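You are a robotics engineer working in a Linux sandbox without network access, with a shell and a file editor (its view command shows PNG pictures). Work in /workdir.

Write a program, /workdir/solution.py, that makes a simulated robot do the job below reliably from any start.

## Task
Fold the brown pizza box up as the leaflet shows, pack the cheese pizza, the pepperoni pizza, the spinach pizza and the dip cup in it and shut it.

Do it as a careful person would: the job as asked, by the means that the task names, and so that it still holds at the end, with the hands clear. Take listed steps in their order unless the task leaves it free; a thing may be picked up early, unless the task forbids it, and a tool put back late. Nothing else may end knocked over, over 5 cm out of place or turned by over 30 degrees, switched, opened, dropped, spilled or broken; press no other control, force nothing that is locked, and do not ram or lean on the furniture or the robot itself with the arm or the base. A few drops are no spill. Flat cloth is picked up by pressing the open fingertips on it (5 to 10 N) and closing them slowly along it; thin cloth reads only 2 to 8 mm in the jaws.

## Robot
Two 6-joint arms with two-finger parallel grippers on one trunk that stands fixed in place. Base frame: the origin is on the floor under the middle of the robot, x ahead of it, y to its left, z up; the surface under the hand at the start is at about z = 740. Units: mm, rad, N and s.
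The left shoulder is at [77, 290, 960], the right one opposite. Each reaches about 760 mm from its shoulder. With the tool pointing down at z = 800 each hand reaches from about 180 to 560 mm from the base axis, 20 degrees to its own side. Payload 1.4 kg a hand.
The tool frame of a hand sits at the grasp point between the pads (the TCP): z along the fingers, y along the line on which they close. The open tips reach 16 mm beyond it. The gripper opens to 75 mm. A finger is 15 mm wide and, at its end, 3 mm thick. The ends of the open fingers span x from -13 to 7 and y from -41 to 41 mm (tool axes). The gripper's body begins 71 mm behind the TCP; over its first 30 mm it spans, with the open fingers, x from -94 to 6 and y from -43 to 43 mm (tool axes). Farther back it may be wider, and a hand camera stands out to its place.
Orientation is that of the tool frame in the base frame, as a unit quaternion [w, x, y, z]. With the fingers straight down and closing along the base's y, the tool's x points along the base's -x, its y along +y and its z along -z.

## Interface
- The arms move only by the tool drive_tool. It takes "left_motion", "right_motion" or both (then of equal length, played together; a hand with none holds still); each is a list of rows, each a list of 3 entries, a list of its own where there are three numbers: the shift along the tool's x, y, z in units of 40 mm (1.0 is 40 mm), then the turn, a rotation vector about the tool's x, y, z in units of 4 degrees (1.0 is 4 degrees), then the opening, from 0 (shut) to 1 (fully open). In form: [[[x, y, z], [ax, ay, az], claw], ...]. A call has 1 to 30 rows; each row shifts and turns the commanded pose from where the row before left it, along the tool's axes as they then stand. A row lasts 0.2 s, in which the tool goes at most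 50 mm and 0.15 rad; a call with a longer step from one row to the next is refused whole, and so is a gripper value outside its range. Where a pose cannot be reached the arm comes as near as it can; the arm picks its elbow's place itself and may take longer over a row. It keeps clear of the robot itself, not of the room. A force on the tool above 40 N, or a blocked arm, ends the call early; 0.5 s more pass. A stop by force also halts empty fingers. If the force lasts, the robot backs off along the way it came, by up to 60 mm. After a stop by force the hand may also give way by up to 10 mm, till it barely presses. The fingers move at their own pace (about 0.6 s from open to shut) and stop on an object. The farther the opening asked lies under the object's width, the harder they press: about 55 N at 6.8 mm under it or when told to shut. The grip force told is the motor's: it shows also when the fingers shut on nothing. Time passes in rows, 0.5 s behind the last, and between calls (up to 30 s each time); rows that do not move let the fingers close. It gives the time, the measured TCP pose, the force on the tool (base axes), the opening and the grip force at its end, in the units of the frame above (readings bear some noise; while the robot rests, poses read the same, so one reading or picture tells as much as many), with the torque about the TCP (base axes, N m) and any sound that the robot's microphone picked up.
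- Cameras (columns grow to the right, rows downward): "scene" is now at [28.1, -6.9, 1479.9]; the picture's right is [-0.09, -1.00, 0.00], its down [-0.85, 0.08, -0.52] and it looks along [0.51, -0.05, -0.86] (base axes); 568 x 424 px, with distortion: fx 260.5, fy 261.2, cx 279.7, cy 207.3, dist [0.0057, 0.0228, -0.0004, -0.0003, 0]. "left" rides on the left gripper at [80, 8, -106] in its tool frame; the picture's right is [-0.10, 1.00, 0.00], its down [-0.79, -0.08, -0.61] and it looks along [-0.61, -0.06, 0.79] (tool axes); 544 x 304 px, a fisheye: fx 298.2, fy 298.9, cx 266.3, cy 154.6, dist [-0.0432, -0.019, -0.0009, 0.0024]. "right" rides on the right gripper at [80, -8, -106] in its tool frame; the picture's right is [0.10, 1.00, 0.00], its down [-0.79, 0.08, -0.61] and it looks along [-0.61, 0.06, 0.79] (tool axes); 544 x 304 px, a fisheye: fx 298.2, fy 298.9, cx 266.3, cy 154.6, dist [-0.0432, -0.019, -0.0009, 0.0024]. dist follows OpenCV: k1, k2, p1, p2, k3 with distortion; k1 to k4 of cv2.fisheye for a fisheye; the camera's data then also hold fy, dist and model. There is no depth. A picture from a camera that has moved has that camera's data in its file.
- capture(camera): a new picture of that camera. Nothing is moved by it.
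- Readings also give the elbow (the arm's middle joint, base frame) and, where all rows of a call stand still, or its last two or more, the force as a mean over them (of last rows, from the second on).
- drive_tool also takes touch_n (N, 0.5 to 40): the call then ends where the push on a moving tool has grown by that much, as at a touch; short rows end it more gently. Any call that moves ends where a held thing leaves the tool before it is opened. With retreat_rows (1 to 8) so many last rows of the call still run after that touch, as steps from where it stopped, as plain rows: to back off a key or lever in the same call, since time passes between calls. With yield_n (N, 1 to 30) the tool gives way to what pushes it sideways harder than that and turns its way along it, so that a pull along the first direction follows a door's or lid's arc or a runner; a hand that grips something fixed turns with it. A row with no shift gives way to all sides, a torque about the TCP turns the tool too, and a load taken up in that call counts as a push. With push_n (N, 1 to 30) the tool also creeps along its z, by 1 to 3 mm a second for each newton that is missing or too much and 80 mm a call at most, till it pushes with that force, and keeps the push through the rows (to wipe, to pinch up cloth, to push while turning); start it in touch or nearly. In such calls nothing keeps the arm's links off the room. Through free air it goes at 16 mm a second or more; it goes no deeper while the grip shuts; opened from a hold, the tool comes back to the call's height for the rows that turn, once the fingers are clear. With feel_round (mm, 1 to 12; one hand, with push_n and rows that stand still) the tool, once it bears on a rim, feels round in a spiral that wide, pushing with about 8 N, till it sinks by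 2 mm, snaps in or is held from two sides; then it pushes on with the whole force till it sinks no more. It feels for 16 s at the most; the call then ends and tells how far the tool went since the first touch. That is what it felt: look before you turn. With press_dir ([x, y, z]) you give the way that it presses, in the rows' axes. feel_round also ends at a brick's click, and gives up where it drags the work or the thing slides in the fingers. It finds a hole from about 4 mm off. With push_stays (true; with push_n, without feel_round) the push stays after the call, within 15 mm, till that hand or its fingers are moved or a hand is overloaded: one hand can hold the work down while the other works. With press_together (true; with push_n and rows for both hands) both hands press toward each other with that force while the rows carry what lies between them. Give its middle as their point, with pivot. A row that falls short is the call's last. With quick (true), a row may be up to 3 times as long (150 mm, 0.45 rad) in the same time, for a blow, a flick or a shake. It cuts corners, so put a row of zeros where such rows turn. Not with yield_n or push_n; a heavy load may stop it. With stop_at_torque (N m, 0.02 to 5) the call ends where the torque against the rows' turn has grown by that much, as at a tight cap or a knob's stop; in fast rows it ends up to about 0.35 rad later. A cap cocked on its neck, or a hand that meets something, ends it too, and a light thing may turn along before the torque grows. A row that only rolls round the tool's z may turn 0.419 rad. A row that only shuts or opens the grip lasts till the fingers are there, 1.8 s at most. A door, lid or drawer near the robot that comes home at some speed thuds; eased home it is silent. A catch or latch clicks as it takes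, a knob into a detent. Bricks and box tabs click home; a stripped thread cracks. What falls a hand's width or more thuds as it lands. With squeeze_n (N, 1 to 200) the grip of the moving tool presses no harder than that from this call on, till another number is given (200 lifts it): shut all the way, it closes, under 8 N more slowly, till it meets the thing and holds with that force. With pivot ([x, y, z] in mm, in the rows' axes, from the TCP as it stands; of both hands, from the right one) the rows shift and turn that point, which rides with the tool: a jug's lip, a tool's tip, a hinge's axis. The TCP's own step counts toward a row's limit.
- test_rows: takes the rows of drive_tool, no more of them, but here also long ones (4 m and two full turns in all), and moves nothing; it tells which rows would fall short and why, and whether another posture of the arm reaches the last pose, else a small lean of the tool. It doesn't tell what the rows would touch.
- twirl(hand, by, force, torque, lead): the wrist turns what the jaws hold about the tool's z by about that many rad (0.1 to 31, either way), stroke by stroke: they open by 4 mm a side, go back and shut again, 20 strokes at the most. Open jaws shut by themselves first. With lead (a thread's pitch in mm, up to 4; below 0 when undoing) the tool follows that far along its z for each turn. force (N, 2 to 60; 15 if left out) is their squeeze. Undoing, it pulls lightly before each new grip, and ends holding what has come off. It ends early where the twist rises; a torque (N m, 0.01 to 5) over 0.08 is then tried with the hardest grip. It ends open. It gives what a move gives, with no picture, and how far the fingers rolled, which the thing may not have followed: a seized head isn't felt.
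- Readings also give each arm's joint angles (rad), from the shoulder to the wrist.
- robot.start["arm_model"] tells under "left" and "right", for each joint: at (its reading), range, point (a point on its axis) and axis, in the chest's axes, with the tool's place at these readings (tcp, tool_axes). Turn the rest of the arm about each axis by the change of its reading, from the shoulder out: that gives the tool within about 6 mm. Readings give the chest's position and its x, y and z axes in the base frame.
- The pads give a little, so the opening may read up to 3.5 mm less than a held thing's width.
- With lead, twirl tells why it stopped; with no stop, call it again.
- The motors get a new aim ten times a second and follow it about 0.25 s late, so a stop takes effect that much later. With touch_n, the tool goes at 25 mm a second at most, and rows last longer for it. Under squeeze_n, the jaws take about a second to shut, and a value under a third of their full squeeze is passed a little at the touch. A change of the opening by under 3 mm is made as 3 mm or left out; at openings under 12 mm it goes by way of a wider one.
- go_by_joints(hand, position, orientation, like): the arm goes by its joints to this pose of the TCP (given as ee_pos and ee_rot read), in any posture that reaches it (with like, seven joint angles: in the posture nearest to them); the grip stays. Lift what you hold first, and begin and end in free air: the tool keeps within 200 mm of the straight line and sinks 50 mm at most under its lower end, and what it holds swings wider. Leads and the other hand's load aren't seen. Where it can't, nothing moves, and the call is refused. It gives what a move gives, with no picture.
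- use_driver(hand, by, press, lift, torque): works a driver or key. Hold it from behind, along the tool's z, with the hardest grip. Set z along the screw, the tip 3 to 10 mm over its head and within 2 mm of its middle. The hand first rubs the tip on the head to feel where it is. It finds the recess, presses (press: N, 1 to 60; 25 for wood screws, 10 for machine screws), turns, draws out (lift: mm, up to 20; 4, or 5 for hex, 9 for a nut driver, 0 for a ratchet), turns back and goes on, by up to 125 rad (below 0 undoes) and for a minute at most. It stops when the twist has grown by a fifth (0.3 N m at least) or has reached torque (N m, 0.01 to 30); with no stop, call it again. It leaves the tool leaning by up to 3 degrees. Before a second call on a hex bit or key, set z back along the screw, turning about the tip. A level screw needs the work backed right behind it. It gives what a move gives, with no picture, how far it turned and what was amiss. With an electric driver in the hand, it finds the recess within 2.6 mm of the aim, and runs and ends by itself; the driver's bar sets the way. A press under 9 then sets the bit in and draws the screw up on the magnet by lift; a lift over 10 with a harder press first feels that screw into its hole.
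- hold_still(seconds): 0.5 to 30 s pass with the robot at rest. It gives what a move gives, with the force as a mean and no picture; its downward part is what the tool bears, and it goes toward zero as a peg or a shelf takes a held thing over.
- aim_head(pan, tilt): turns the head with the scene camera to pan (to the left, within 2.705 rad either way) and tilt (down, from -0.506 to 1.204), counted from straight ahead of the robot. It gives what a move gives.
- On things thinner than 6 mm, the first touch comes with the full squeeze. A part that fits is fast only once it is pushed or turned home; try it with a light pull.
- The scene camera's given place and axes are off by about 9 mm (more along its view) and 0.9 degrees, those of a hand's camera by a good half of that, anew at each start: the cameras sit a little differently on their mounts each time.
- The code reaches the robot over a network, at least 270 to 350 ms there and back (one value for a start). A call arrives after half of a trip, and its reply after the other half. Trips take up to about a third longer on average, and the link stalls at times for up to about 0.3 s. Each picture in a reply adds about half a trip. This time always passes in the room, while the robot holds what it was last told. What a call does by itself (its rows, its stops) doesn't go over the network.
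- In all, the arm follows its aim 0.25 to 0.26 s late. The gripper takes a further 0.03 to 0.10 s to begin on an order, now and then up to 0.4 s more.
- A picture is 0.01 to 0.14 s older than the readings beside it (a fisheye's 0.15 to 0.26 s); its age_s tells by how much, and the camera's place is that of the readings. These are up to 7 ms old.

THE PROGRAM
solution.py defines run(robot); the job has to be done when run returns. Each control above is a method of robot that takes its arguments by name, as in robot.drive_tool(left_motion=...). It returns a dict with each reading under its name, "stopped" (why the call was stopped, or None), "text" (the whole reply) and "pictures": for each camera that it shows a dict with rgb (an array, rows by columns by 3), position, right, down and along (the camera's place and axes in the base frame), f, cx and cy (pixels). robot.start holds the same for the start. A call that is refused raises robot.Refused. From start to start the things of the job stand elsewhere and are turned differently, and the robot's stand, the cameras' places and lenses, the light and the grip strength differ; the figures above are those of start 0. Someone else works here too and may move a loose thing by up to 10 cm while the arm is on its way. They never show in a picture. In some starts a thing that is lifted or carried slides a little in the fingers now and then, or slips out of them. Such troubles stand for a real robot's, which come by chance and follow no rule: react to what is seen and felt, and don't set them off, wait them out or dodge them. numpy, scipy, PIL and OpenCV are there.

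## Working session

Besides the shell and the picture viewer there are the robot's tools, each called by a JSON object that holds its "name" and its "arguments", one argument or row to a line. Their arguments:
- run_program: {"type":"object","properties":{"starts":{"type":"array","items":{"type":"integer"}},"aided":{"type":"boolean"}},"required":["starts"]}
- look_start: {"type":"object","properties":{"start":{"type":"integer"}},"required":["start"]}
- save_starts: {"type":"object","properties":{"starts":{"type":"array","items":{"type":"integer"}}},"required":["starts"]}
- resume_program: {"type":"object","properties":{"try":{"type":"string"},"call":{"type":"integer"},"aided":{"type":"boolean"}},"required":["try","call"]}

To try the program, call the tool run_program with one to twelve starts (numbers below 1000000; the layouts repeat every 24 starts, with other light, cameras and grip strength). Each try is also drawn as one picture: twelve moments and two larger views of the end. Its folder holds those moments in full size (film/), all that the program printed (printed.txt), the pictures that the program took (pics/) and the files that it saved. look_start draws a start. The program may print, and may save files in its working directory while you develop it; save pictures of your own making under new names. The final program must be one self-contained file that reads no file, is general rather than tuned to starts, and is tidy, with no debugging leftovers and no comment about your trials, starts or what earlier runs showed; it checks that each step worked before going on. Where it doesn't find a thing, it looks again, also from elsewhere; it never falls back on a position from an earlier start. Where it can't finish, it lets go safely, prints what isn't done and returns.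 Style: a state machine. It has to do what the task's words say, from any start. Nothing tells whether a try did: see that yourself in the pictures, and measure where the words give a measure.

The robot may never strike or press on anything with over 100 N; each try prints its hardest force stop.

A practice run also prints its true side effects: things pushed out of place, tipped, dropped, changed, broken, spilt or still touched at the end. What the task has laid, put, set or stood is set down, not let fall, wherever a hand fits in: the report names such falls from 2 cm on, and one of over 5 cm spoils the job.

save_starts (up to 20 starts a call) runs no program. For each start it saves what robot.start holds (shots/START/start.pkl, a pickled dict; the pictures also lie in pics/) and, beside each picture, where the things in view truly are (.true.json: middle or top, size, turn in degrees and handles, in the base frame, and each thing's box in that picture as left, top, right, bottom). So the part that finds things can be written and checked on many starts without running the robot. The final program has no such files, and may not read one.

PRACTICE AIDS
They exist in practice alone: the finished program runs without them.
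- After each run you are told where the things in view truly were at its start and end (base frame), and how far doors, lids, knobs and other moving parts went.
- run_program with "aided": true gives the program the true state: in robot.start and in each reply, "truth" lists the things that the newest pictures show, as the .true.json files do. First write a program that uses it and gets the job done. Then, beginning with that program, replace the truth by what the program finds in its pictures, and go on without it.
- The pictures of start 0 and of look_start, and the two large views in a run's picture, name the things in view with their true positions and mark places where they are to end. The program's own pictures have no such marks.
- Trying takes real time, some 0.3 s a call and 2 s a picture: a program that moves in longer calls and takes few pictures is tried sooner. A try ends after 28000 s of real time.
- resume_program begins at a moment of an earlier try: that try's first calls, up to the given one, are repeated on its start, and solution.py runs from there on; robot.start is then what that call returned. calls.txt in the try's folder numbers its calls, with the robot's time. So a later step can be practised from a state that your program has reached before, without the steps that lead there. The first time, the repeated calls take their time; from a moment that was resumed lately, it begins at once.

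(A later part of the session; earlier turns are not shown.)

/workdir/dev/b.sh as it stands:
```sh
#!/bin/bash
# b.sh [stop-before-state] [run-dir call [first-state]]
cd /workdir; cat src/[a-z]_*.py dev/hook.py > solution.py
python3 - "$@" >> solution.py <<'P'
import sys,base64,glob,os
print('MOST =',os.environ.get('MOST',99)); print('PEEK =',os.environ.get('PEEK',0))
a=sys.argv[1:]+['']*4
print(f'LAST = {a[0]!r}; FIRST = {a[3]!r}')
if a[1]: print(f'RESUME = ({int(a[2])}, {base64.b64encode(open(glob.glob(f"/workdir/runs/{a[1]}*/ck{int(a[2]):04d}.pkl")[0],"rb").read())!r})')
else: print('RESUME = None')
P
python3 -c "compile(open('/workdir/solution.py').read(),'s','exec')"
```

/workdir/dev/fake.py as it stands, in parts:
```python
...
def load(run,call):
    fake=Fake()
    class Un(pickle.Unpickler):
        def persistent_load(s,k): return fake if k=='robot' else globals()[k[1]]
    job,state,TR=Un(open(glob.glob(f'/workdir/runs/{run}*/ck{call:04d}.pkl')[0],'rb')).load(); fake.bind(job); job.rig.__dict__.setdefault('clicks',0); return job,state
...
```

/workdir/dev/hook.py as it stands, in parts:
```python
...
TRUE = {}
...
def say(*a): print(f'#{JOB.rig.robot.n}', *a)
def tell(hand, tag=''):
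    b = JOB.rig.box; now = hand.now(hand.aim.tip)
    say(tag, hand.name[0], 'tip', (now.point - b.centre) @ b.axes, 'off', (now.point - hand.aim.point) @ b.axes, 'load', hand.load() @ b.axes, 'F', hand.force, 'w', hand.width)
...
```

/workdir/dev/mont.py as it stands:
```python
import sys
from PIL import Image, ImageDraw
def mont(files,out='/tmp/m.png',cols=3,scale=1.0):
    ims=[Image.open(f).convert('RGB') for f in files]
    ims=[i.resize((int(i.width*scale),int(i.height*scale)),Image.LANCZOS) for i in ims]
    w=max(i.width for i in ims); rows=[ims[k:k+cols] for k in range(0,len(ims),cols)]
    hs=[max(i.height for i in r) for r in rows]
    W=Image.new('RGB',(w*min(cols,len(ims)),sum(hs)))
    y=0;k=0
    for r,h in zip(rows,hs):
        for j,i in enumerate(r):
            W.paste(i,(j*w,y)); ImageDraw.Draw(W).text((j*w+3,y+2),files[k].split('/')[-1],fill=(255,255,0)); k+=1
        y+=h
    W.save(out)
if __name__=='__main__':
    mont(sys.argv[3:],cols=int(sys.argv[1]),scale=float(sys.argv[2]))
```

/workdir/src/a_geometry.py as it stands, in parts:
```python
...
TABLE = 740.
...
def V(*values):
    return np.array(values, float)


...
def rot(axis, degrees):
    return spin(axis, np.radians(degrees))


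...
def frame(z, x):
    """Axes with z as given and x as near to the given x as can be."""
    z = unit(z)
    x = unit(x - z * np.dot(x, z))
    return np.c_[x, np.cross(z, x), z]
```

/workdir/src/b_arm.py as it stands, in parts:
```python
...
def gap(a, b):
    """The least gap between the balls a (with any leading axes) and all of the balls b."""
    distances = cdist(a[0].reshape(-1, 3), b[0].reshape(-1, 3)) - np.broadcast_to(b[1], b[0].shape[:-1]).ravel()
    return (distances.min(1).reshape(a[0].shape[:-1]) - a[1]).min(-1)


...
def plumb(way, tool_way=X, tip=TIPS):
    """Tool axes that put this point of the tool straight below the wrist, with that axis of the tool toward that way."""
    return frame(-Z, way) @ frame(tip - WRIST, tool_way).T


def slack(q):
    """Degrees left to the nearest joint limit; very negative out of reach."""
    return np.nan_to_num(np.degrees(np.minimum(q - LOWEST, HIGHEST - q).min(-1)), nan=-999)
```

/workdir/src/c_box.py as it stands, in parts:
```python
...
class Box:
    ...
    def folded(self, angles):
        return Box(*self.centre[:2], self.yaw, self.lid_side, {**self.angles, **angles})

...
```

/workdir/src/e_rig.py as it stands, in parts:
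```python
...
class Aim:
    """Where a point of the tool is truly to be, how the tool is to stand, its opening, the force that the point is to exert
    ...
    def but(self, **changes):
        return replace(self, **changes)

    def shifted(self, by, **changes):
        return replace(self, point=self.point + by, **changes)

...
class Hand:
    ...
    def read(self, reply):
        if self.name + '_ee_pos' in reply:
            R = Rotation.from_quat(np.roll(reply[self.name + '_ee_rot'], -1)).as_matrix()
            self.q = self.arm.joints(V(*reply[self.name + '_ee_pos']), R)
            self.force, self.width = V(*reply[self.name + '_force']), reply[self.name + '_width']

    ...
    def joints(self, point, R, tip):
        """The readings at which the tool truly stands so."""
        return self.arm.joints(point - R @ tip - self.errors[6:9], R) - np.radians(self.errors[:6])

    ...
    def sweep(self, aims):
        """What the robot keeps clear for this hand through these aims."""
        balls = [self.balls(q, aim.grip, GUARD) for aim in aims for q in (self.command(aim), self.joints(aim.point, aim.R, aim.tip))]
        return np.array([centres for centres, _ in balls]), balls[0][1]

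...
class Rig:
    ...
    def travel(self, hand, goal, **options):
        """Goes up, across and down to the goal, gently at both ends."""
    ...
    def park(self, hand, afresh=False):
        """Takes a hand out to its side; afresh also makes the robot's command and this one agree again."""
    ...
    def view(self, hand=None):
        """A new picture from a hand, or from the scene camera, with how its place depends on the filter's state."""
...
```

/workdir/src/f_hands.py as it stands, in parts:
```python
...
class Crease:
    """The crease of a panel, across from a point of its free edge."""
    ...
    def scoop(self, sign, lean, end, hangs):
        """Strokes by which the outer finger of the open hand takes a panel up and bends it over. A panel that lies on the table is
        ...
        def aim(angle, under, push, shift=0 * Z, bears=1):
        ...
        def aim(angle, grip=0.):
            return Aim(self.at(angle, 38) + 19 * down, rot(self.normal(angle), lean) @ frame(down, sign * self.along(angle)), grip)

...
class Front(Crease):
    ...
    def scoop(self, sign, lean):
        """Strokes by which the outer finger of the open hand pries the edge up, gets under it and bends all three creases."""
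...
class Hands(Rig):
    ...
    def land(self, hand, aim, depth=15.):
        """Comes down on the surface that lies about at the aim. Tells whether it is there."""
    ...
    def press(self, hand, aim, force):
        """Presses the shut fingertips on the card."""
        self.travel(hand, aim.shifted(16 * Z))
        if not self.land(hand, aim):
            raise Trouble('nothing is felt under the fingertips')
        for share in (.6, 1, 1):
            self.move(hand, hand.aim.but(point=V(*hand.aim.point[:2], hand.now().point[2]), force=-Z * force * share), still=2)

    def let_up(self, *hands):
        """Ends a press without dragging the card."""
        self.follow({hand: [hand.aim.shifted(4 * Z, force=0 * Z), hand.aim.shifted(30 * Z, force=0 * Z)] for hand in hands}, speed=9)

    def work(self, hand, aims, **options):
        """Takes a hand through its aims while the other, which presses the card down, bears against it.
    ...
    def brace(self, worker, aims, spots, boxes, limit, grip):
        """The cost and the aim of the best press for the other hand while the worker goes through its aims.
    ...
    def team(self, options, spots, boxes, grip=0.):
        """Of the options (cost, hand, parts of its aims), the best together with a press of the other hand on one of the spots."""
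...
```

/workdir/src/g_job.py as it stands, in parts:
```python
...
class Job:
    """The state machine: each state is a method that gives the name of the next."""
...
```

{"name": "resume_program", "arguments": {
  "try": "050_start4",
  "call": 391,
  "aided": true
}}

```text
start 4: the program ran to its end; ended at 1117 s after 62 calls; force stops 0; side effects: pizza box lid is still touched; picture: runs/052_start4/film.png
truly, at the start (base frame, mm): brown pizza box middle [466.0, -72.0, 741.0], turned 5.0 degrees; cheese pizza middle [469.0, 381.0, 760.0], turned -53.0 degrees; brown pizza box inside top [466.0, -70.0, 743.0], turned 5.0 degrees; pepperoni pizza middle [594.0, -483.0, 760.0], turned 113.0 degrees; spinach pizza middle [548.0, 441.0, 760.0], turned 27.0 degrees; dip cup middle [498.0, -454.0, 762.0], turned 73.0 degrees; brown pizza box left front ear middle [362.0, -204.0, 741.0], turned to -0.0 degrees (shut 90.0, open 0.0); brown pizza box left side middle [351.0, -82.0, 741.0], turned to 0.0 degrees (shut 90.0, open 0.0); brown pizza box front wall middle [477.0, -192.0, 741.0], turned to -0.0 degrees (shut 90.0, open 0.0); brown pizza box wall top middle [479.0, -219.0, 741.0], turned to -0.0 degrees (shut 90.0, open 0.0); brown pizza box inner wall middle [482.0, -246.0, 741.0], turned to 0.0 degrees (shut 90.0, open 0.0); brown pizza box left back ear middle [340.0, 37.0, 741.0], turned to 0.0 degrees (shut 90.0, open 0.0); brown pizza box right front ear middle [592.0, -183.0, 741.0], turned to -0.0 degrees (shut 90.0, open 0.0); brown pizza box back wall middle [454.0, 49.0, 741.0], turned to -0.0 degrees (shut 90.0, open 0.0); brown pizza box right side middle [581.0, -61.0, 741.0], turned to 0.0 degrees (shut 90.0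, open 0.0); brown pizza box lid flap middle [433.0, 274.0, 741.0], turned to 0.0 degrees (shut 90.0, open 0.0)
truly, at the end (base frame, mm): brown pizza box middle [398.0, -89.0, 742.0], turned 1.0 degrees; cheese pizza middle [469.0, 381.0, 760.0], turned -53.0 degrees; brown pizza box inside top [397.0, -87.0, 743.0], turned 1.0 degrees; pepperoni pizza middle [594.0, -483.0, 760.0], turned 113.0 degrees; dip cup middle [498.0, -454.0, 762.0], turned 73.0 degrees; brown pizza box right lid wing middle [498.0, 153.0, 741.0], turned to 0.0 degrees (shut 90.0, open 0.0); brown pizza box lid middle [392.0, 147.0, 741.0], turned to 0.0 degrees (shut 90.0, open 0.0); brown pizza box left lid wing middle [286.0, 148.0, 742.0], turned to 0.1 degrees (shut 90.0, open 0.0); brown pizza box lid flap middle [389.0, 258.0, 741.0], turned to 0.1 degrees (shut 90.0, open 0.0); brown pizza box right back ear middle [460.0, 8.0, 766.0], turned to 84.5 degrees (shut 90.0, open 0.0); brown pizza box back wall middle [395.0, 32.0, 742.0], turned to -0.0 degrees (shut 90.0, open 0.0); brown pizza box left back ear middle [331.0, 3.0, 766.0], turned to 89.5 degrees (shut 90.0, open 0.0); brown pizza box right side middle [489.0, -87.0, 766.0], turned to 89.6 degrees (shut 90.0, open 0.0); serving board middle [508.0, 411.0, 746.0], turned -53.0 degrees; brown pizza box left side middle [306.0, -91.0, 766.0], turned to 89.5 degrees (shut 90.0, open 0.0); brown pizza box inner wall middle [400.0, -179.0, 767.0], turned to 97.0 degrees (shut 90.0, open 0.0)
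truly, parts that move: brown pizza box left front ear turns from 90 (shut) to 0 (open) degrees: -0 at the start, -0 to -0 on the way, -0 at the end; brown pizza box left side turns from 90 (shut) to 0 (open) degrees: 0 at the start, 0 to 89.5 on the way, 89.5 at the end; brown pizza box front wall turns from 90 (shut) to 0 (open) degrees: -0 at the start, -0 to 89.5 on the way, 89.5 at the end; brown pizza box wall top turns from 90 (shut) to 0 (open) degrees: -0 at the start, -0 to 82 on the way, 82 at the end; brown pizza box inner wall turns from 90 (shut) to 0 (open) degrees: 0 at the start, 0 to 97 on the way, 97 at the end; brown pizza box left back ear turns from 90 (shut) to 0 (open) degrees: 0 at the start, 0 to 89.5 on the way, 89.5 at the end; brown pizza box right front ear turns from 90 (shut) to 0 (open) degrees: -0 at the start, -0 to 89.6 on the way, 89.6 at the end; brown pizza box back wall turns from 90 (shut) to 0 (open) degrees: -0 at the start, -0 to -0 on the way, -0 at the end
#391 team 3.3 left [135.7 240.    0. ] [-0.18, -0.26, -0.95] holder [-35. 270.   3.] [0.63, 0.17, -0.75]
#407 push 15 lean 0 R [-0.18, -0.26, -0.95] true R [-0.2, -0.26, -0.95] l tip [121.1 242.5  -3.5] off [-6.8  2.6 -2.1] load [-13.3   2.2  -5. ] F [ 8.6 -0.3  8.1] w 75.0
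#409 0 tip [123.3 241.8  -1.5] Fz 3.9 (0.0, 0)
#411 2 tip [123.5 242.   -0.9] Fz 1.9 (0.0, 0)
#413 4 tip [123.6 242.   -0.6] Fz 0.4 (0.0, 0)
#415 6 tip [123.7 241.5   0.3] Fz -1.7 (0.7, 0)
#417 8 tip [123.9 241.8   0.7] Fz -3.0 (1.1, 0)
#419 11 tip [123.7 241.4   3.1] Fz -4.7 (3.5, 0)
#424 push 6 lean 0 R [-0.18, -0.26, -0.95] true R [-0.18, -0.26, -0.95] l tip [127.6 239.8  -1.6] off [-0.3 -0.1 -0.2] load [-5.6  1.1 -7.1] F [ 8.9 -1.6  7.6] w 74.8
#426 0 tip [125.9 240.4  -0.6] Fz 1.0 (0.8, 0)
#428 2 tip [126.  240.3  -0.1] Fz -0.3 (1.0, 0)
#430 4 tip [126.4 240.4   0.9] Fz -2.2 (1.7, 0)
#432 6 tip [126.2 240.2   1.9] Fz -2.7 (2.8, 0)
#434 8 tip [126.4 240.4   3.1] Fz -2.5 (3.9, 0)
#436 11 tip [126.6 240.    4.7] Fz -5.0 (4.8, 0)
#441 push 8 lean 15 R [0.07, -0.25, -0.96] true R [0.07, -0.25, -0.97] l tip [125.2 243.7   1.8] off [-2.7  3.8  3.2] load [ -5.2   0.3 -13. ] F [ 9.3  0.9 16.2] w 73.8
#443 0 tip [128.3 242.8   4.1] Fz 13.2 (0.8, 0)
#445 2 tip [128.4 243.    4.6] Fz 11.4 (0.8, 0)
#447 4 tip [128.  242.8   5.1] Fz 7.4 (0.8, 0)
#449 6 tip [124.2 243.1   4.8] Fz 7.1 (0.8, 0)
#451 8 tip [107.1 247.6   1.1] Fz 1.9 (0.0, 0)
Traceback (most recent call last):
  File "solution.py", line 1334, in follow_hook
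    try: _follow(self, plans, *a, **k)
         ~~~~~~~^^^^^^^^^^^^^^^^^^^^^^
  File "solution.py", line 638, in follow
    self.play(paths, still, **options)
    ~~~~~~~~~^^^^^^^^^^^^^^^^^^^^^^^^^
  File "solution.py", line 605, in play
    raise Trouble('a pose is out of reach')
<run_path>.Trouble: a pose is out of reach
```

```bash
cd /workdir; cat > src/x_exp.py <<'E'


def e_try(self):
    rig = self.rig; name = 'far wing'
    crease = Crease(rig.box, name, V(127.7, 240, 0)); hand = rig.hands[0]; holder = rig.hands[1]
    options = [(0, hand, crease.scoop(sign, 0, 152, False)) for sign in (1, -1)]
    hand, strokes, stance = rig.team(options, [(-35, y) for y in range(170, 311, 20)], [rig.box.folded({name: a}) for a in (45, 90, 152)])
    rig.press(holder, stance, 22)
    first = strokes[0][0].but(force=0 * Z)
    rig.travel(hand, first.shifted(22 * Z)); rig.land(hand, first)
    offset = (hand.now(first.tip).point[2] - TABLE) * Z
    def ang():
        rig.view(hand); return TRUE['brown pizza box right lid wing']['now']
    for push, lean in TRIALS:
        R = rot(np.cross(crease.out, Z), lean) @ first.R
        at = first.shifted(offset - 8 * crease.out, R=R)
        rig.work(hand, [at.shifted(10 * crease.out + 12 * Z)], speed=8)
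        rig.work(hand, [at.shifted(10 * crease.out, force=-7 * Z)], speed=5)
        rig.work(hand, [at.but(force=-7 * Z - push * crease.out)], speed=5)
        tell(hand, f'push {push} lean {lean} R {R[:, 2].round(2).tolist()} start {ang()}')
        out = []
        for up in (4, 8, 11, 13, 15, 17, 19, 22, 25, 28):
            rig.work(hand, [at.shifted(up * Z, force=-push * crease.out)], speed=5)
            now = hand.now(at.tip); t = (now.point - rig.box.centre) @ rig.box.axes; a = ang()
            out.append(f'{up}: x{t[0]:.1f} z{t[2]:.1f} F{hand.force[2]:.0f} a{a}')
            if (now.point - hand.aim.point) @ -crease.out > 15 or a > 13: break
        say(' | '.join(out))
        rig.work(hand, [hand.aim.shifted(12 * crease.out, force=0 * Z)], speed=10)
        top = at.shifted(-8 * crease.out + 3 * Z)
        rig.work(hand, [hand.aim.shifted(15 * Z), top.shifted(20 * Z), top.but(force=-12 * Z)], speed=8)
        rig.work(hand, [top.shifted(12 * Z)], speed=8)
    rig.park(hand); rig.let_up(holder)
Job.e_try = e_try
TRIALS = ((15, 0), (8, 0), (8, -12), (13, -12))
E
dev/b.sh "" 050 391 e_try
```

```text
(no output)
```

{"name": "resume_program", "arguments": {
  "try": "050_start4",
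  "call": 391,
  "aided": true
}}

```text
start 4: the program ran to its end; ended at 1112 s after 53 calls; force stops 0; side effects: pizza box lid is still touched; picture: runs/053_start4/film.png
truly, at the start (base frame, mm): brown pizza box middle [466.0, -72.0, 741.0], turned 5.0 degrees; cheese pizza middle [469.0, 381.0, 760.0], turned -53.0 degrees; brown pizza box inside top [466.0, -70.0, 743.0], turned 5.0 degrees; pepperoni pizza middle [594.0, -483.0, 760.0], turned 113.0 degrees; spinach pizza middle [548.0, 441.0, 760.0], turned 27.0 degrees; dip cup middle [498.0, -454.0, 762.0], turned 73.0 degrees; brown pizza box left front ear middle [362.0, -204.0, 741.0], turned to -0.0 degrees (shut 90.0, open 0.0); brown pizza box left side middle [351.0, -82.0, 741.0], turned to 0.0 degrees (shut 90.0, open 0.0); brown pizza box front wall middle [477.0, -192.0, 741.0], turned to -0.0 degrees (shut 90.0, open 0.0); brown pizza box wall top middle [479.0, -219.0, 741.0], turned to -0.0 degrees (shut 90.0, open 0.0); brown pizza box inner wall middle [482.0, -246.0, 741.0], turned to 0.0 degrees (shut 90.0, open 0.0); brown pizza box left back ear middle [340.0, 37.0, 741.0], turned to 0.0 degrees (shut 90.0, open 0.0); brown pizza box right front ear middle [592.0, -183.0, 741.0], turned to -0.0 degrees (shut 90.0, open 0.0); brown pizza box back wall middle [454.0, 49.0, 741.0], turned to -0.0 degrees (shut 90.0, open 0.0); brown pizza box right side middle [581.0, -61.0, 741.0], turned to 0.0 degrees (shut 90.0, open 0.0); brown pizza box lid flap middle [433.0, 274.0, 741.0], turned to 0.0 degrees (shut 90.0, open 0.0)
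truly, at the end (base frame, mm): brown pizza box middle [398.0, -89.0, 742.0], turned 1.0 degrees; brown pizza box inside top [398.0, -87.0, 743.0], turned 1.0 degrees; pepperoni pizza middle [594.0, -483.0, 760.0], turned 113.0 degrees; dip cup middle [498.0, -454.0, 762.0], turned 73.0 degrees; brown pizza box right lid wing middle [498.0, 153.0, 741.0], turned to 0.0 degrees (shut 90.0, open 0.0); brown pizza box lid middle [392.0, 147.0, 741.0], turned to 0.0 degrees (shut 90.0, open 0.0); brown pizza box left lid wing middle [286.0, 148.0, 742.0], turned to 0.1 degrees (shut 90.0, open 0.0); brown pizza box lid flap middle [389.0, 258.0, 741.0], turned to 0.1 degrees (shut 90.0, open 0.0); brown pizza box right back ear middle [460.0, 8.0, 766.0], turned to 84.5 degrees (shut 90.0, open 0.0); brown pizza box back wall middle [395.0, 32.0, 742.0], turned to -0.0 degrees (shut 90.0, open 0.0); brown pizza box right side middle [489.0, -87.0, 766.0], turned to 89.6 degrees (shut 90.0, open 0.0); serving board middle [508.0, 411.0, 746.0], turned -53.0 degrees; brown pizza box left side middle [306.0, -91.0, 766.0], turned to 89.5 degrees (shut 90.0, open 0.0); brown pizza box inner wall middle [400.0, -179.0, 767.0], turned to 97.0 degrees (shut 90.0, open 0.0); brown pizza box wall top middle [400.0, -183.0, 790.0], turned to 82.0 degrees (shut 90.0, open 0.0); leaflet middle [789.0, -20.0, 873.0], turned -77.0 degrees
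truly, parts that move: brown pizza box left front ear turns from 90 (shut) to 0 (open) degrees: -0 at the start, -0 to -0 on the way, -0 at the end; brown pizza box left side turns from 90 (shut) to 0 (open) degrees: 0 at the start, 0 to 89.5 on the way, 89.5 at the end; brown pizza box front wall turns from 90 (shut) to 0 (open) degrees: -0 at the start, -0 to 89.5 on the way, 89.5 at the end; brown pizza box wall top turns from 90 (shut) to 0 (open) degrees: -0 at the start, -0 to 82 on the way, 82 at the end; brown pizza box inner wall turns from 90 (shut) to 0 (open) degrees: 0 at the start, 0 to 97 on the way, 97 at the end; brown pizza box left back ear turns from 90 (shut) to 0 (open) degrees: 0 at the start, 0 to 89.5 on the way, 89.5 at the end; brown pizza box right front ear turns from 90 (shut) to 0 (open) degrees: -0 at the start, -0 to 89.6 on the way, 89.6 at the end; brown pizza box back wall turns from 90 (shut) to 0 (open) degrees: -0 at the start, -0 to -0 on the way, -0 at the end
#391 team 3.3 left [135.7 240.    0. ] [-0.18, -0.26, -0.95] holder [-35. 270.   3.] [0.63, 0.17, -0.75]
#408 push 15 lean 0 R [-0.18, -0.26, -0.95] start -0.0 l tip [120.8 241.6  -3.6] off [-7.   1.7 -2.2] load [-13.6   2.6  -4.7] F [13.2 -1.1  9.2] w 75.0
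#424 4: x123.4 z-0.5 F0 a0.0 | 8: x123.9 z0.5 F-3 a0.1 | 11: x124.0 z2.6 F-5 a3.2 | 13: x124.0 z4.7 F-5 a5.6 | 15: x123.7 z6.4 F-6 a8.2 | 17: x123.5 z8.0 F-6 a10.4 | 19: x123.2 z9.6 F-6 a12.1 | 22: x64.0 z20.7 F-2 a0.1
#431 push 8 lean 0 R [-0.18, -0.26, -0.95] start 0.0 l tip [127.4 237.9  -1.7] off [-0.4 -2.  -0.3] load [-7.7  2.1 -6.3] F [10.2 -1.7  6.9] w 75.0
#441 4: x125.8 z0.4 F-2 a0.0 | 8: x125.9 z2.0 F-4 a1.7 | 11: x125.8 z4.2 F-4 a4.3 | 13: x125.9 z5.6 F-5 a6.4 | 15: x94.8 z10.8 F-1 a0.5
Traceback (most recent call last):
  File "solution.py", line 1340, in follow_hook
    try: _follow(self, plans, *a, **k)
         ~~~~~~~^^^^^^^^^^^^^^^^^^^^^^
  File "solution.py", line 638, in follow
    self.play(paths, still, **options)
    ~~~~~~~~~^^^^^^^^^^^^^^^^^^^^^^^^^
  File "solution.py", line 605, in play
    raise Trouble('a pose is out of reach')
<run_path>.Trouble: a pose is out of reach
```

```bash
cd /workdir; cat > src/x_exp.py <<'E'


def e_try(self):
    rig = self.rig; name = 'flap'
    crease = Crease(rig.box, name, V(-20, 367, 0)); hand = rig.hands[0]; holder = rig.hands[1]; out = crease.out; side = np.cross(out, Z)
    stance = Aim(rig.box.at(-20, 175, 3), rot(side, 28) @ plumb(-X))
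    rig.press(holder, stance, 20)
    def ang():
        rig.view(hand); return TRUE['brown pizza box lid flap']['now']
    T = lambda sign, grip: V(4, 37.5 * grip * sign, 16)
    trials = []
    for sign in (1, -1):
        R0 = frame(-Z, -X); 
        if R0[:, 1] @ out * sign < 0: continue
        for lean, tilt in ((0, 0), (-20, 0), (-35, 0), (0, 18), (0, -18), (0, -40)):
            trials.append((f'inner lean {lean} tilt {tilt}', rot(side, lean) @ rot(out, tilt) @ R0, 1., T(sign, 1)))
    for lean in (0, -30): trials.append((f'outer lean {lean}', rot(side, lean) @ frame(-Z, -X), 0., V(2, 0, 16)))
    for lean in (0, -25): trials.append((f'narrow+x lean {lean}', rot(side, lean) @ frame(-Z, -out), 0., V(2, 0, 16)))
    for lean in (0, -25): trials.append((f'narrow-x lean {lean}', rot(side, lean) @ frame(-Z, out), 0., V(2, 0, 16)))
    push = 6
    for tag, R, grip, tip in trials:
        at = Aim(crease.at(0, crease.width) - 1.5 * Z, R, grip, tip)
        if slack(hand.joints(at.point, at.R, at.tip)) < 4 or gap(hand.sweep([at]), holder.sweep([holder.aim])).min() < 14: say(tag, 'no'); continue
        rig.travel(hand, at.shifted(14 * out + 22 * Z))
        rig.work(hand, [at.shifted(14 * out + 3 * Z), at.shifted(14 * out, force=-7 * Z)], speed=5)
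        z0 = hand.now(tip).point[2] - TABLE
        at = at.shifted(z0 * Z)
        rig.work(hand, [at.but(force=-7 * Z - push * out)], speed=5)
        res = []; last = None
        for up in (4, 7, 9, 11, 13, 15, 17, 19):
            rig.work(hand, [at.shifted(up * Z, force=-push * out)], speed=5)
            t = (hand.now(tip).point - rig.box.centre) @ rig.box.axes; a = ang()
            res.append(f'y{t[1]:.0f} z{t[2] - z0:.1f} a{a}')
            if last is not None and a < last - .5 or a > 10 or t[1] < 355: break
            last = a
        say(tag, R[:, 2].round(2).tolist(), f'z0 {z0:.1f}', ' | '.join(res[-4:]))
        rig.work(hand, [hand.aim.shifted(12 * out, force=0 * Z)], speed=10)
        top = at.shifted(-12 * out + 3 * Z)
        rig.work(hand, [hand.aim.shifted(15 * Z), top.shifted(20 * Z), top.but(force=-10 * Z)], speed=8)
        rig.work(hand, [top.shifted(20 * Z)], speed=8)
    rig.park(hand); rig.let_up(holder)
Job.e_try = e_try
E
cat > /tmp/t.py <<'E'
exec(open('/workdir/dev/fake.py').read())
job,state=load('050',391)
TRUE={'brown pizza box lid flap':{'now':0}}
job.e_try()
E
python3 /tmp/t.py; dev/b.sh "" 050 391 e_try
```

```text
inner lean 0 tilt 0 [0.0, 0.0, -1.0] z0 0.0 y367 z13.0 a0 | y367 z15.0 a0 | y367 z17.0 a0 | y367 z19.0 a0
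inner lean -20 tilt 0 [0.01, -0.34, -0.94] z0 0.0 y367 z13.0 a0 | y367 z15.0 a0 | y367 z17.0 a0 | y367 z19.0 a0
inner lean -35 tilt 0 [0.02, -0.57, -0.82] z0 0.0 y367 z13.0 a0 | y367 z15.0 a0 | y367 z17.0 a0 | y367 z19.0 a0
inner lean 0 tilt 18 [-0.31, -0.01, -0.95] z0 0.0 y367 z13.0 a0 | y367 z15.0 a0 | y367 z17.0 a0 | y367 z19.0 a0
inner lean 0 tilt -18 [0.31, 0.01, -0.95] z0 0.0 y367 z13.0 a0 | y367 z15.0 a0 | y367 z17.0 a0 | y367 z19.0 a0
inner lean 0 tilt -40 [0.64, 0.02, -0.77] z0 0.0 y367 z13.0 a0 | y367 z15.0 a0 | y367 z17.0 a0 | y367 z19.0 a0
outer lean 0 [0.0, 0.0, -1.0] z0 0.0 y367 z13.0 a0 | y367 z15.0 a0 | y367 z17.0 a0 | y367 z19.0 a0
outer lean -30 [0.02, -0.5, -0.87] z0 0.0 y367 z13.0 a0 | y367 z15.0 a0 | y367 z17.0 a0 | y367 z19.0 a0
narrow+x lean 0 [0.0, 0.0, -1.0] z0 0.0 y367 z13.0 a0 | y367 z15.0 a0 | y367 z17.0 a0 | y367 z19.0 a0
narrow+x lean -25 [0.01, -0.42, -0.91] z0 0.0 y367 z13.0 a0 | y367 z15.0 a0 | y367 z17.0 a0 | y367 z19.0 a0
narrow-x lean 0 [0.0, 0.0, -1.0] z0 0.0 y367 z13.0 a0 | y367 z15.0 a0 | y367 z17.0 a0 | y367 z19.0 a0
narrow-x lean -25 [0.01, -0.42, -0.91] z0 0.0 y367 z13.0 a0 | y367 z15.0 a0 | y367 z17.0 a0 | y367 z19.0 a0
```

{"name": "resume_program", "arguments": {
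  "try": "050_start4",
  "call": 391,
  "aided": true
}}

```text
start 4: the program ran to its end; ended at 1156 s after 75 calls; force stops 1, the hardest at 41 N; side effects: pizza box lid is still touched; picture: runs/054_start4/film.png
truly, at the start (base frame, mm): brown pizza box middle [466.0, -72.0, 741.0], turned 5.0 degrees; cheese pizza middle [469.0, 381.0, 760.0], turned -53.0 degrees; brown pizza box inside top [466.0, -70.0, 743.0], turned 5.0 degrees; pepperoni pizza middle [594.0, -483.0, 760.0], turned 113.0 degrees; spinach pizza middle [548.0, 441.0, 760.0], turned 27.0 degrees; dip cup middle [498.0, -454.0, 762.0], turned 73.0 degrees; brown pizza box left front ear middle [362.0, -204.0, 741.0], turned to -0.0 degrees (shut 90.0, open 0.0); brown pizza box left side middle [351.0, -82.0, 741.0], turned to 0.0 degrees (shut 90.0, open 0.0); brown pizza box front wall middle [477.0, -192.0, 741.0], turned to -0.0 degrees (shut 90.0, open 0.0); brown pizza box wall top middle [479.0, -219.0, 741.0], turned to -0.0 degrees (shut 90.0, open 0.0); brown pizza box inner wall middle [482.0, -246.0, 741.0], turned to 0.0 degrees (shut 90.0, open 0.0); brown pizza box left back ear middle [340.0, 37.0, 741.0], turned to 0.0 degrees (shut 90.0, open 0.0); brown pizza box right front ear middle [592.0, -183.0, 741.0], turned to -0.0 degrees (shut 90.0, open 0.0); brown pizza box back wall middle [454.0, 49.0, 741.0], turned to -0.0 degrees (shut 90.0, open 0.0); brown pizza box right side middle [581.0, -61.0, 741.0], turned to 0.0 degrees (shut 90.0, open 0.0); brown pizza box lid flap middle [433.0, 274.0, 741.0], turned to 0.0 degrees (shut 90.0, open 0.0)
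truly, at the end (base frame, mm): brown pizza box middle [397.0, -89.0, 742.0], turned 2.0 degrees; cheese pizza middle [469.0, 381.0, 760.0], turned -53.0 degrees; brown pizza box inside top [397.0, -87.0, 743.0], turned 2.0 degrees; pepperoni pizza middle [594.0, -483.0, 760.0], turned 113.0 degrees; spinach pizza middle [548.0, 441.0, 760.0], turned 27.0 degrees; dip cup middle [498.0, -454.0, 762.0], turned 73.0 degrees; brown pizza box lid flap middle [387.0, 258.0, 742.0], turned to 0.1 degrees (shut 90.0, open 0.0); brown pizza box back wall middle [394.0, 32.0, 742.0], turned to -0.0 degrees (shut 90.0, open 0.0); brown pizza box lid middle [390.0, 147.0, 741.0], turned to 0.0 degrees (shut 90.0, open 0.0); brown pizza box left back ear middle [330.0, 3.0, 766.0], turned to 89.5 degrees (shut 90.0, open 0.0); brown pizza box left lid wing middle [285.0, 148.0, 742.0], turned to 0.2 degrees (shut 90.0, open 0.0); brown pizza box right back ear middle [459.0, 9.0, 766.0], turned to 84.5 degrees (shut 90.0, open 0.0); brown pizza box right lid wing middle [496.0, 153.0, 742.0], turned to 0.1 degrees (shut 90.0, open 0.0); brown pizza box left side middle [305.0, -91.0, 766.0], turned to 89.5 degrees (shut 90.0, open 0.0); brown pizza box right side middle [489.0, -86.0, 766.0], turned to 89.5 degrees (shut 90.0, open 0.0); serving board middle [508.0, 411.0, 746.0], turned -53.0 degrees
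truly, parts that move: brown pizza box left front ear turns from 90 (shut) to 0 (open) degrees: -0 at the start, -0 to -0 on the way, -0 at the end; brown pizza box left side turns from 90 (shut) to 0 (open) degrees: 0 at the start, 0 to 89.5 on the way, 89.5 at the end; brown pizza box front wall turns from 90 (shut) to 0 (open) degrees: -0 at the start, -0 to 89.5 on the way, 89.5 at the end; brown pizza box wall top turns from 90 (shut) to 0 (open) degrees: -0 at the start, -0 to 82 on the way, 82 at the end; brown pizza box inner wall turns from 90 (shut) to 0 (open) degrees: 0 at the start, 0 to 97 on the way, 97 at the end; brown pizza box left back ear turns from 90 (shut) to 0 (open) degrees: 0 at the start, 0 to 89.5 on the way, 89.5 at the end; brown pizza box right front ear turns from 90 (shut) to 0 (open) degrees: -0 at the start, -0 to 89.6 on the way, 89.6 at the end; brown pizza box back wall turns from 90 (shut) to 0 (open) degrees: -0 at the start, -0 to -0 on the way, -0 at the end
#405 inner lean 0 tilt 0 [0.0, 0.0, -1.0] z0 -0.0 y367 z3.2 a4.2 | y355 z4.4 a0.9
#417 inner lean -20 tilt 0 [0.01, -0.34, -0.94] z0 -0.6 y368 z2.8 a2.6 | y368 z4.8 a5.6 | y354 z9.5 a0.4
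#435 inner lean -35 tilt 0 [0.02, -0.57, -0.82] z0 -0.8 y356 z11.5 a0.8 | y356 z13.5 a0.8 | y355 z15.5 a0.8 | y355 z17.7 a0.8
#451 inner lean 0 tilt 18 [-0.31, -0.01, -0.95] z0 1.2 y368 z5.5 a4.1 | y368 z6.6 a5.1 | y368 z8.7 a8.1 | y355 z10.5 a0.1
#461 inner lean 0 tilt -18 [0.31, 0.01, -0.95] z0 -0.2 y360 z2.7 a-0.0 | y353 z4.5 a0.0
Traceback (most recent call last):
  File "solution.py", line 1348, in follow_hook
    try: _follow(self, plans, *a, **k)
         ~~~~~~~^^^^^^^^^^^^^^^^^^^^^^
  File "solution.py", line 638, in follow
    self.play(paths, still, **options)
    ~~~~~~~~~^^^^^^^^^^^^^^^^^^^^^^^^^
  File "solution.py", line 623, in play
    raise Trouble(f'a move ended early: {reply["stopped"] or reply["text"]}')
<run_path>.Trouble: a move ended early: stopped in row 7 (left hand): the force on the tool passed its limit at 41 N (the readings are from after the stop); the commanded pose is now the measured one
```

```bash
cd /workdir; tail -8 runs/054_start4/detail.txt | cut -c1-160; python3 - <<'E'
s=open('/workdir/src/x_exp.py').read()
s=s.replace("((0, 0), (-20, 0), (-35, 0), (0, 18), (0, -18), (0, -40))","((0, 28), (-10, 20), (8, 20), (-10, 8), (-8, -14))")
open('/workdir/src/x_exp.py','w').write(s)
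E
dev/b.sh "" 050 391 e_try; python3 dev/mont.py 3 .7 $(ls runs/054_start4/pics/*left.png | sed -n '1p;6p;11p;19p;24p;26p')
```

```text
#462 e_try l aim [-20.1 379.    6.8] off [ 2.  -3.5 -0.9] f [0. 0. 0.] load [-0.4  0.5  3.8] F [ 3.  -1.8 -3.5] w 74.5 
#462 e_try r aim [-19.9 175.1  -0.2] off [-3.9 -2.4 -0.8] f [  0.   0. -20.] load [  1.2   3.  -24.6] F [-1.7 -3.2 20.4] w 0.0 
#463 e_try l aim [-20.1 355.    2.8] off [-11.2  -0.5  -1.9] f [  0.   0. -10.] load [ 2.3  0.2 -8.4] F [-3.6  2.2 11.2] w 74.5 
#463 e_try r aim [-19.9 175.1  -0.2] off [-3.8 -2.4 -0.9] f [  0.   0. -20.] load [  1.2   3.1 -24.6] F [-1.5 -2.7 21.4] w 0.0 
#464 e_try l aim [-20.1 355.   22.8] off [ 1.1 -2.8 -1.9] f [0. 0. 0.] load [-1.8 -0.4  8.7] F [ 0.   0.8 -4.3] w 74.5 
#464 e_try r aim [-19.9 175.1  -0.2] off [-3.9 -2.4 -0.8] f [  0.   0. -20.] load [  1.2   3.  -24.6] F [-0.9 -3.8 23.1] w 0.0 
#466 e_try l aim [-23.4 340.1   1.8] off [0. 0. 0.] f [0. 0. 0.] load [0. 0. 0.] F [-8.7  4.3 14.7] w 74.1 
#466 e_try r aim [-21.  175.7   2.9] off [0. 0. 0.] f [0. 0. 0.] load [0. 0. 0.] F [-0.9 -3.5  6.7] w 0.0 
```

View /workdir/runs/054_start4/film.png

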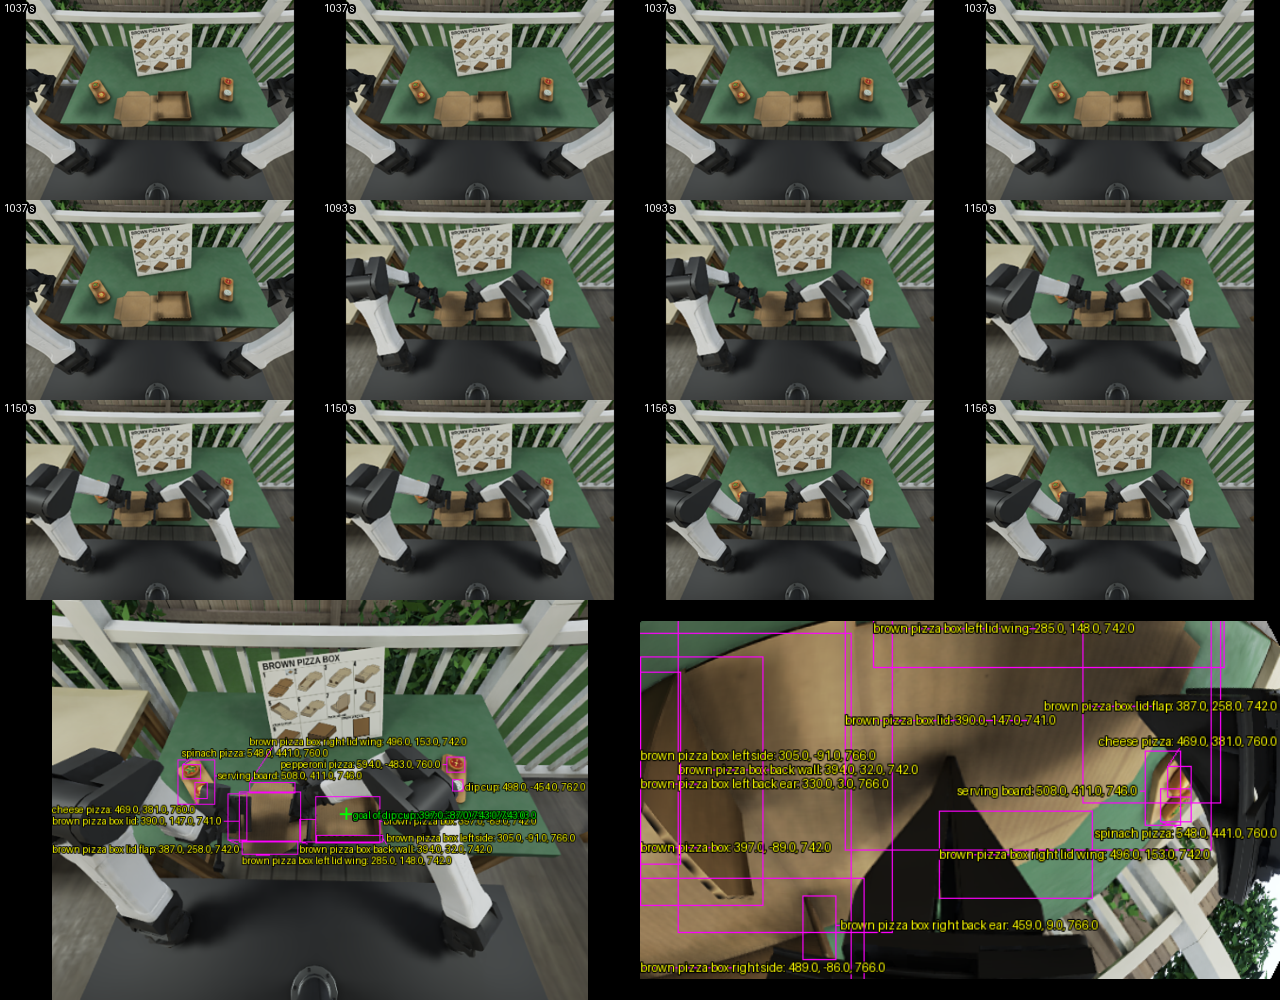

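{"name": "resume_program", "arguments": {
  "try": "050_start4",
  "call": 391,
  "aided": true
}}

```text
start 4: the program ran to its end; ended at 1281 s after 156 calls; force stops 0; side effects: none; picture: runs/055_start4/film.png
truly, at the start (base frame, mm): brown pizza box middle [466.0, -72.0, 741.0], turned 5.0 degrees; cheese pizza middle [469.0, 381.0, 760.0], turned -53.0 degrees; brown pizza box inside top [466.0, -70.0, 743.0], turned 5.0 degrees; pepperoni pizza middle [594.0, -483.0, 760.0], turned 113.0 degrees; spinach pizza middle [548.0, 441.0, 760.0], turned 27.0 degrees; dip cup middle [498.0, -454.0, 762.0], turned 73.0 degrees; brown pizza box left front ear middle [362.0, -204.0, 741.0], turned to -0.0 degrees (shut 90.0, open 0.0); brown pizza box left side middle [351.0, -82.0, 741.0], turned to 0.0 degrees (shut 90.0, open 0.0); brown pizza box front wall middle [477.0, -192.0, 741.0], turned to -0.0 degrees (shut 90.0, open 0.0); brown pizza box wall top middle [479.0, -219.0, 741.0], turned to -0.0 degrees (shut 90.0, open 0.0); brown pizza box inner wall middle [482.0, -246.0, 741.0], turned to 0.0 degrees (shut 90.0, open 0.0); brown pizza box left back ear middle [340.0, 37.0, 741.0], turned to 0.0 degrees (shut 90.0, open 0.0); brown pizza box right front ear middle [592.0, -183.0, 741.0], turned to -0.0 degrees (shut 90.0, open 0.0); brown pizza box back wall middle [454.0, 49.0, 741.0], turned to -0.0 degrees (shut 90.0, open 0.0); brown pizza box right side middle [581.0, -61.0, 741.0], turned to 0.0 degrees (shut 90.0, open 0.0); brown pizza box lid flap middle [433.0, 274.0, 741.0], turned to 0.0 degrees (shut 90.0, open 0.0)
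truly, at the end (base frame, mm): brown pizza box middle [397.0, -88.0, 742.0], turned 2.0 degrees; cheese pizza middle [469.0, 381.0, 760.0], turned -53.0 degrees; brown pizza box inside top [397.0, -87.0, 743.0], turned 2.0 degrees; pepperoni pizza middle [594.0, -483.0, 760.0], turned 113.0 degrees; spinach pizza middle [548.0, 441.0, 760.0], turned 27.0 degrees; brown pizza box back wall middle [394.0, 32.0, 742.0], turned to -0.0 degrees (shut 90.0, open 0.0); brown pizza box lid middle [391.0, 148.0, 741.0], turned to 0.0 degrees (shut 90.0, open 0.0); brown pizza box left back ear middle [330.0, 3.0, 766.0], turned to 89.4 degrees (shut 90.0, open 0.0); brown pizza box left lid wing middle [285.0, 148.0, 742.0], turned to 0.1 degrees (shut 90.0, open 0.0); brown pizza box right back ear middle [459.0, 9.0, 766.0], turned to 84.5 degrees (shut 90.0, open 0.0); brown pizza box right lid wing middle [496.0, 154.0, 742.0], turned to 0.1 degrees (shut 90.0, open 0.0); brown pizza box left side middle [305.0, -91.0, 766.0], turned to 89.4 degrees (shut 90.0, open 0.0); brown pizza box lid flap middle [388.0, 259.0, 742.0], turned to 0.0 degrees (shut 90.0, open 0.0); brown pizza box right side middle [489.0, -86.0, 766.0], turned to 89.5 degrees (shut 90.0, open 0.0); brown pizza box inner wall middle [400.0, -178.0, 767.0], turned to 97.0 degrees (shut 90.0, open 0.0); brown pizza box wall top middle [400.0, -182.0, 790.0], turned to 82.1 degrees (shut 90.0, open 0.0)
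truly, parts that move: brown pizza box left front ear turns from 90 (shut) to 0 (open) degrees: -0 at the start, -0 to -0 on the way, -0 at the end; brown pizza box left side turns from 90 (shut) to 0 (open) degrees: 0 at the start, 0 to 89.5 on the way, 89.4 at the end; brown pizza box front wall turns from 90 (shut) to 0 (open) degrees: -0 at the start, -0 to 89.5 on the way, 89.5 at the end; brown pizza box wall top turns from 90 (shut) to 0 (open) degrees: -0 at the start, -0 to 82.1 on the way, 82.1 at the end; brown pizza box inner wall turns from 90 (shut) to 0 (open) degrees: 0 at the start, 0 to 97 on the way, 97 at the end; brown pizza box left back ear turns from 90 (shut) to 0 (open) degrees: 0 at the start, 0 to 89.5 on the way, 89.4 at the end; brown pizza box right front ear turns from 90 (shut) to 0 (open) degrees: -0 at the start, -0 to 89.6 on the way, 89.6 at the end; brown pizza box back wall turns from 90 (shut) to 0 (open) degrees: -0 at the start, -0 to -0 on the way, -0 at the end
#411 inner lean 0 tilt 28 [-0.47, -0.02, -0.88] z0 3.5 y368 z5.4 a4.0 | y368 z6.9 a6.1 | y368 z8.2 a7.8 | y356 z11.0 a-0.0
#427 inner lean -10 tilt 20 [-0.34, -0.18, -0.93] z0 2.0 y369 z4.5 a3.1 | y369 z6.3 a5.3 | y369 z7.5 a7.0 | y356 z10.9 a0.1
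#437 inner lean 8 tilt 20 [-0.35, 0.12, -0.93] z0 9.5 y357 z4.7 a0.1 | y354 z4.2 a0.1
#453 inner lean -10 tilt 8 [-0.13, -0.18, -0.98] z0 -0.0 y368 z5.3 a5.4 | y368 z6.6 a7.0 | y368 z8.5 a9.6 | y354 z11.8 a-0.0
#467 inner lean -8 tilt -14 [0.25, -0.13, -0.96] z0 -0.8 y367 z2.6 a2.6 | y367 z4.8 a5.3 | y368 z6.3 a7.6 | y355 z9.5 a0.1
#477 outer lean 0 [0.0, 0.0, -1.0] z0 0.1 y370 z2.5 a3.5 | y354 z6.3 a0.9
#489 outer lean -30 [0.02, -0.5, -0.87] z0 -1.4 y371 z1.1 a0.9 | y371 z2.8 a0.9 | y356 z12.4 a-0.0
#501 narrow+x lean 0 [0.0, 0.0, -1.0] z0 -0.6 y374 z1.4 a2.5 | y374 z3.6 a3.9 | y355 z11.2 a1.1
#523 narrow+x lean -25 [0.01, -0.42, -0.91] z0 -0.0 y358 z17.0 a0.0 | y358 z18.4 a0.0 | y358 z20.0 a0.0 | y358 z22.5 a0.0
#532 narrow-x lean 0 [0.0, 0.0, -1.0] z0 0.7 y354 z2.5 a0.0
#542 narrow-x lean -25 [0.01, -0.42, -0.91] z0 -0.3 y356 z6.2 a0.0 | y355 z8.5 a0.0
#547 == next None t=1280.7
```

```bash
cd /workdir; cat > src/x_exp.py <<'E'


def e_try(self):
    rig = self.rig; hand = rig.hands[0]; holder = rig.hands[1]
    for name, key, spot, hold, trials in (('flap', 'lid flap', V(-20, 367, 0), (-20, 175), TR1), ('far wing', 'right lid wing', V(127.7, 250, 0), (-35, 250), TR2)):
        crease = Crease(rig.box, name, spot); out = crease.out; side = np.cross(out, Z)
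        def pose(lean, tilt):
            way = -X if name == 'flap' else Y
            R0 = frame(-Z, way); sign = np.sign(R0[:, 1] @ out)
            return Aim(crease.at(0, crease.width) - 1.5 * Z, rot(side, lean) @ rot(R0[:, 1], tilt) @ R0, 1., V(2, 37.5 * sign, 16))
        _, stance = rig.brace(hand, [pose(*t[:2]).shifted(d * out, force=-out) for t in trials for d in (0, -20)], [hold], [rig.box], 50, 0.)
        rig.press(holder, stance, 26)
        def ang():
            rig.view(hand); return TRUE['brown pizza box ' + key]['now']
        for lean, tilt, push in trials:
            at = pose(lean, tilt); tip = at.tip
            if slack(hand.joints(at.point + 10 * out, at.R, at.tip)) < 3: say('no', lean, tilt); continue
            rig.travel(hand, at.shifted(10 * out + 22 * Z))
            rig.work(hand, [at.shifted(10 * out + 3 * Z), at.shifted(10 * out, force=-7 * Z)], speed=5)
            z0 = hand.now(tip).point[2] - TABLE
            at = at.shifted(z0 * Z)
            rig.work(hand, [at.but(force=-7 * Z - push * out)], speed=5)
            res = []
            for up in (9, 12, 15, 18, 21, 24, 27):
                rig.work(hand, [at.shifted(up * Z, force=-push * out)], speed=5, still=0)
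                t = hand.now(tip).point - at.point
                res.append(f'{t @ out:.0f},{t @ side:.0f},{t[2]:.1f}')
                if t @ out < -13: break
            rig.work(hand, [hand.aim.shifted(12 * out + 6 * Z, force=0 * Z)], speed=10)
            a = ang()
            say(name, lean, tilt, push, at.R[:, 2].round(2).tolist(), f'z0 {z0:.1f}', ' | '.join(res[-4:]), 'rest', a)
            if a > 3: break
            top = at.shifted(-12 * out + 3 * Z)
            rig.work(hand, [hand.aim.shifted(15 * Z), top.shifted(20 * Z), top.but(force=-10 * Z)], speed=8)
            rig.work(hand, [top.shifted(20 * Z)], speed=8)
        rig.park(hand); rig.let_up(holder); rig.park(holder)
Job.e_try = e_try
TR1 = ((-10, 8, 6), (-10, 8, 8), (-10, 8, 10), (-10, 8, 13), (-10, 8, 16))
TR2 = ((-10, 8, 6), (-10, -14, 6), (-10, 8, 9), (-10, -14, 9), (-10, 8, 12), (-10, -14, 15), (-10, 8, 15), (-10, 8, 20))
E
cat > /tmp/t.py <<'E'
exec(open('/workdir/dev/fake.py').read())
job,state=load('050',391)
TRUE={'brown pizza box lid flap':{'now':0},'brown pizza box right lid wing':{'now':0}}
job.e_try()
E
python3 /tmp/t.py; dev/b.sh "" 050 391 e_try
```

```text
flap -10 8 6 [-0.13, -0.17, -0.98] z0 0.0 0,0,18.0 | 0,0,21.0 | 0,0,24.0 | 0,0,27.0 rest 0
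flap -10 8 8 [-0.13, -0.17, -0.98] z0 0.0 0,0,18.0 | 0,0,21.0 | 0,0,24.0 | 0,0,27.0 rest 0
flap -10 8 10 [-0.13, -0.17, -0.98] z0 0.0 0,0,18.0 | 0,0,21.0 | 0,0,24.0 | 0,0,27.0 rest 0
flap -10 8 13 [-0.13, -0.17, -0.98] z0 0.0 0,0,18.0 | 0,0,21.0 | 0,0,24.0 | 0,0,27.0 rest 0
flap -10 8 16 [-0.13, -0.17, -0.98] z0 0.0 0,0,18.0 | 0,0,21.0 | 0,0,24.0 | 0,0,27.0 rest 0
far wing -10 8 6 [-0.17, 0.13, -0.98] z0 0.0 0,0,18.0 | 0,0,21.0 | 0,0,24.0 | 0,0,27.0 rest 0
far wing -10 -14 6 [-0.17, -0.25, -0.95] z0 0.0 0,0,18.0 | 0,0,21.0 | 0,0,24.0 | 0,0,27.0 rest 0
far wing -10 8 9 [-0.17, 0.13, -0.98] z0 0.0 0,0,18.0 | 0,0,21.0 | 0,0,24.0 | 0,0,27.0 rest 0
far wing -10 -14 9 [-0.17, -0.25, -0.95] z0 0.0 0,0,18.0 | 0,0,21.0 | 0,0,24.0 | 0,0,27.0 rest 0
far wing -10 8 12 [-0.17, 0.13, -0.98] z0 0.0 0,0,18.0 | 0,0,21.0 | 0,0,24.0 | 0,0,27.0 rest 0
   guard 155 0 8
   guard 156 0 7
far wing -10 -14 15 [-0.17, -0.25, -0.95] z0 0.0 0,0,18.0 | 0,0,21.0 | 0,0,24.0 | 0,0,27.0 rest 0
   guard 162 3 7
   guard 162 4 7
   guard 163 0 3
   guard 163 1 1
   guard 164 0 1
   guard 165 0 1
   guard 166 0 1
   guard 167 0 2
   guard 168 0 4
   guard 169 0 6
far wing -10 8 15 [-0.17, 0.13, -0.98] z0 0.0 0,0,18.0 | 0,0,21.0 | 0,0,24.0 | 0,0,27.0 rest 0
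   guard 175 3 6
   guard 175 4 5
   guard 175 5 5
   guard 176 0 0
   guard 176 1 -3
   guard 177 0 -3
   guard 178 0 -3
   guard 179 0 -1
   guard 180 0 0
   guard 181 0 2
   guard 182 0 0
   guard 183 0 6
far wing -10 8 20 [-0.17, 0.13, -0.98] z0 0.0 0,0,18.0 | 0,0,21.0 | 0,0,24.0 | 0,0,27.0 rest 0
```

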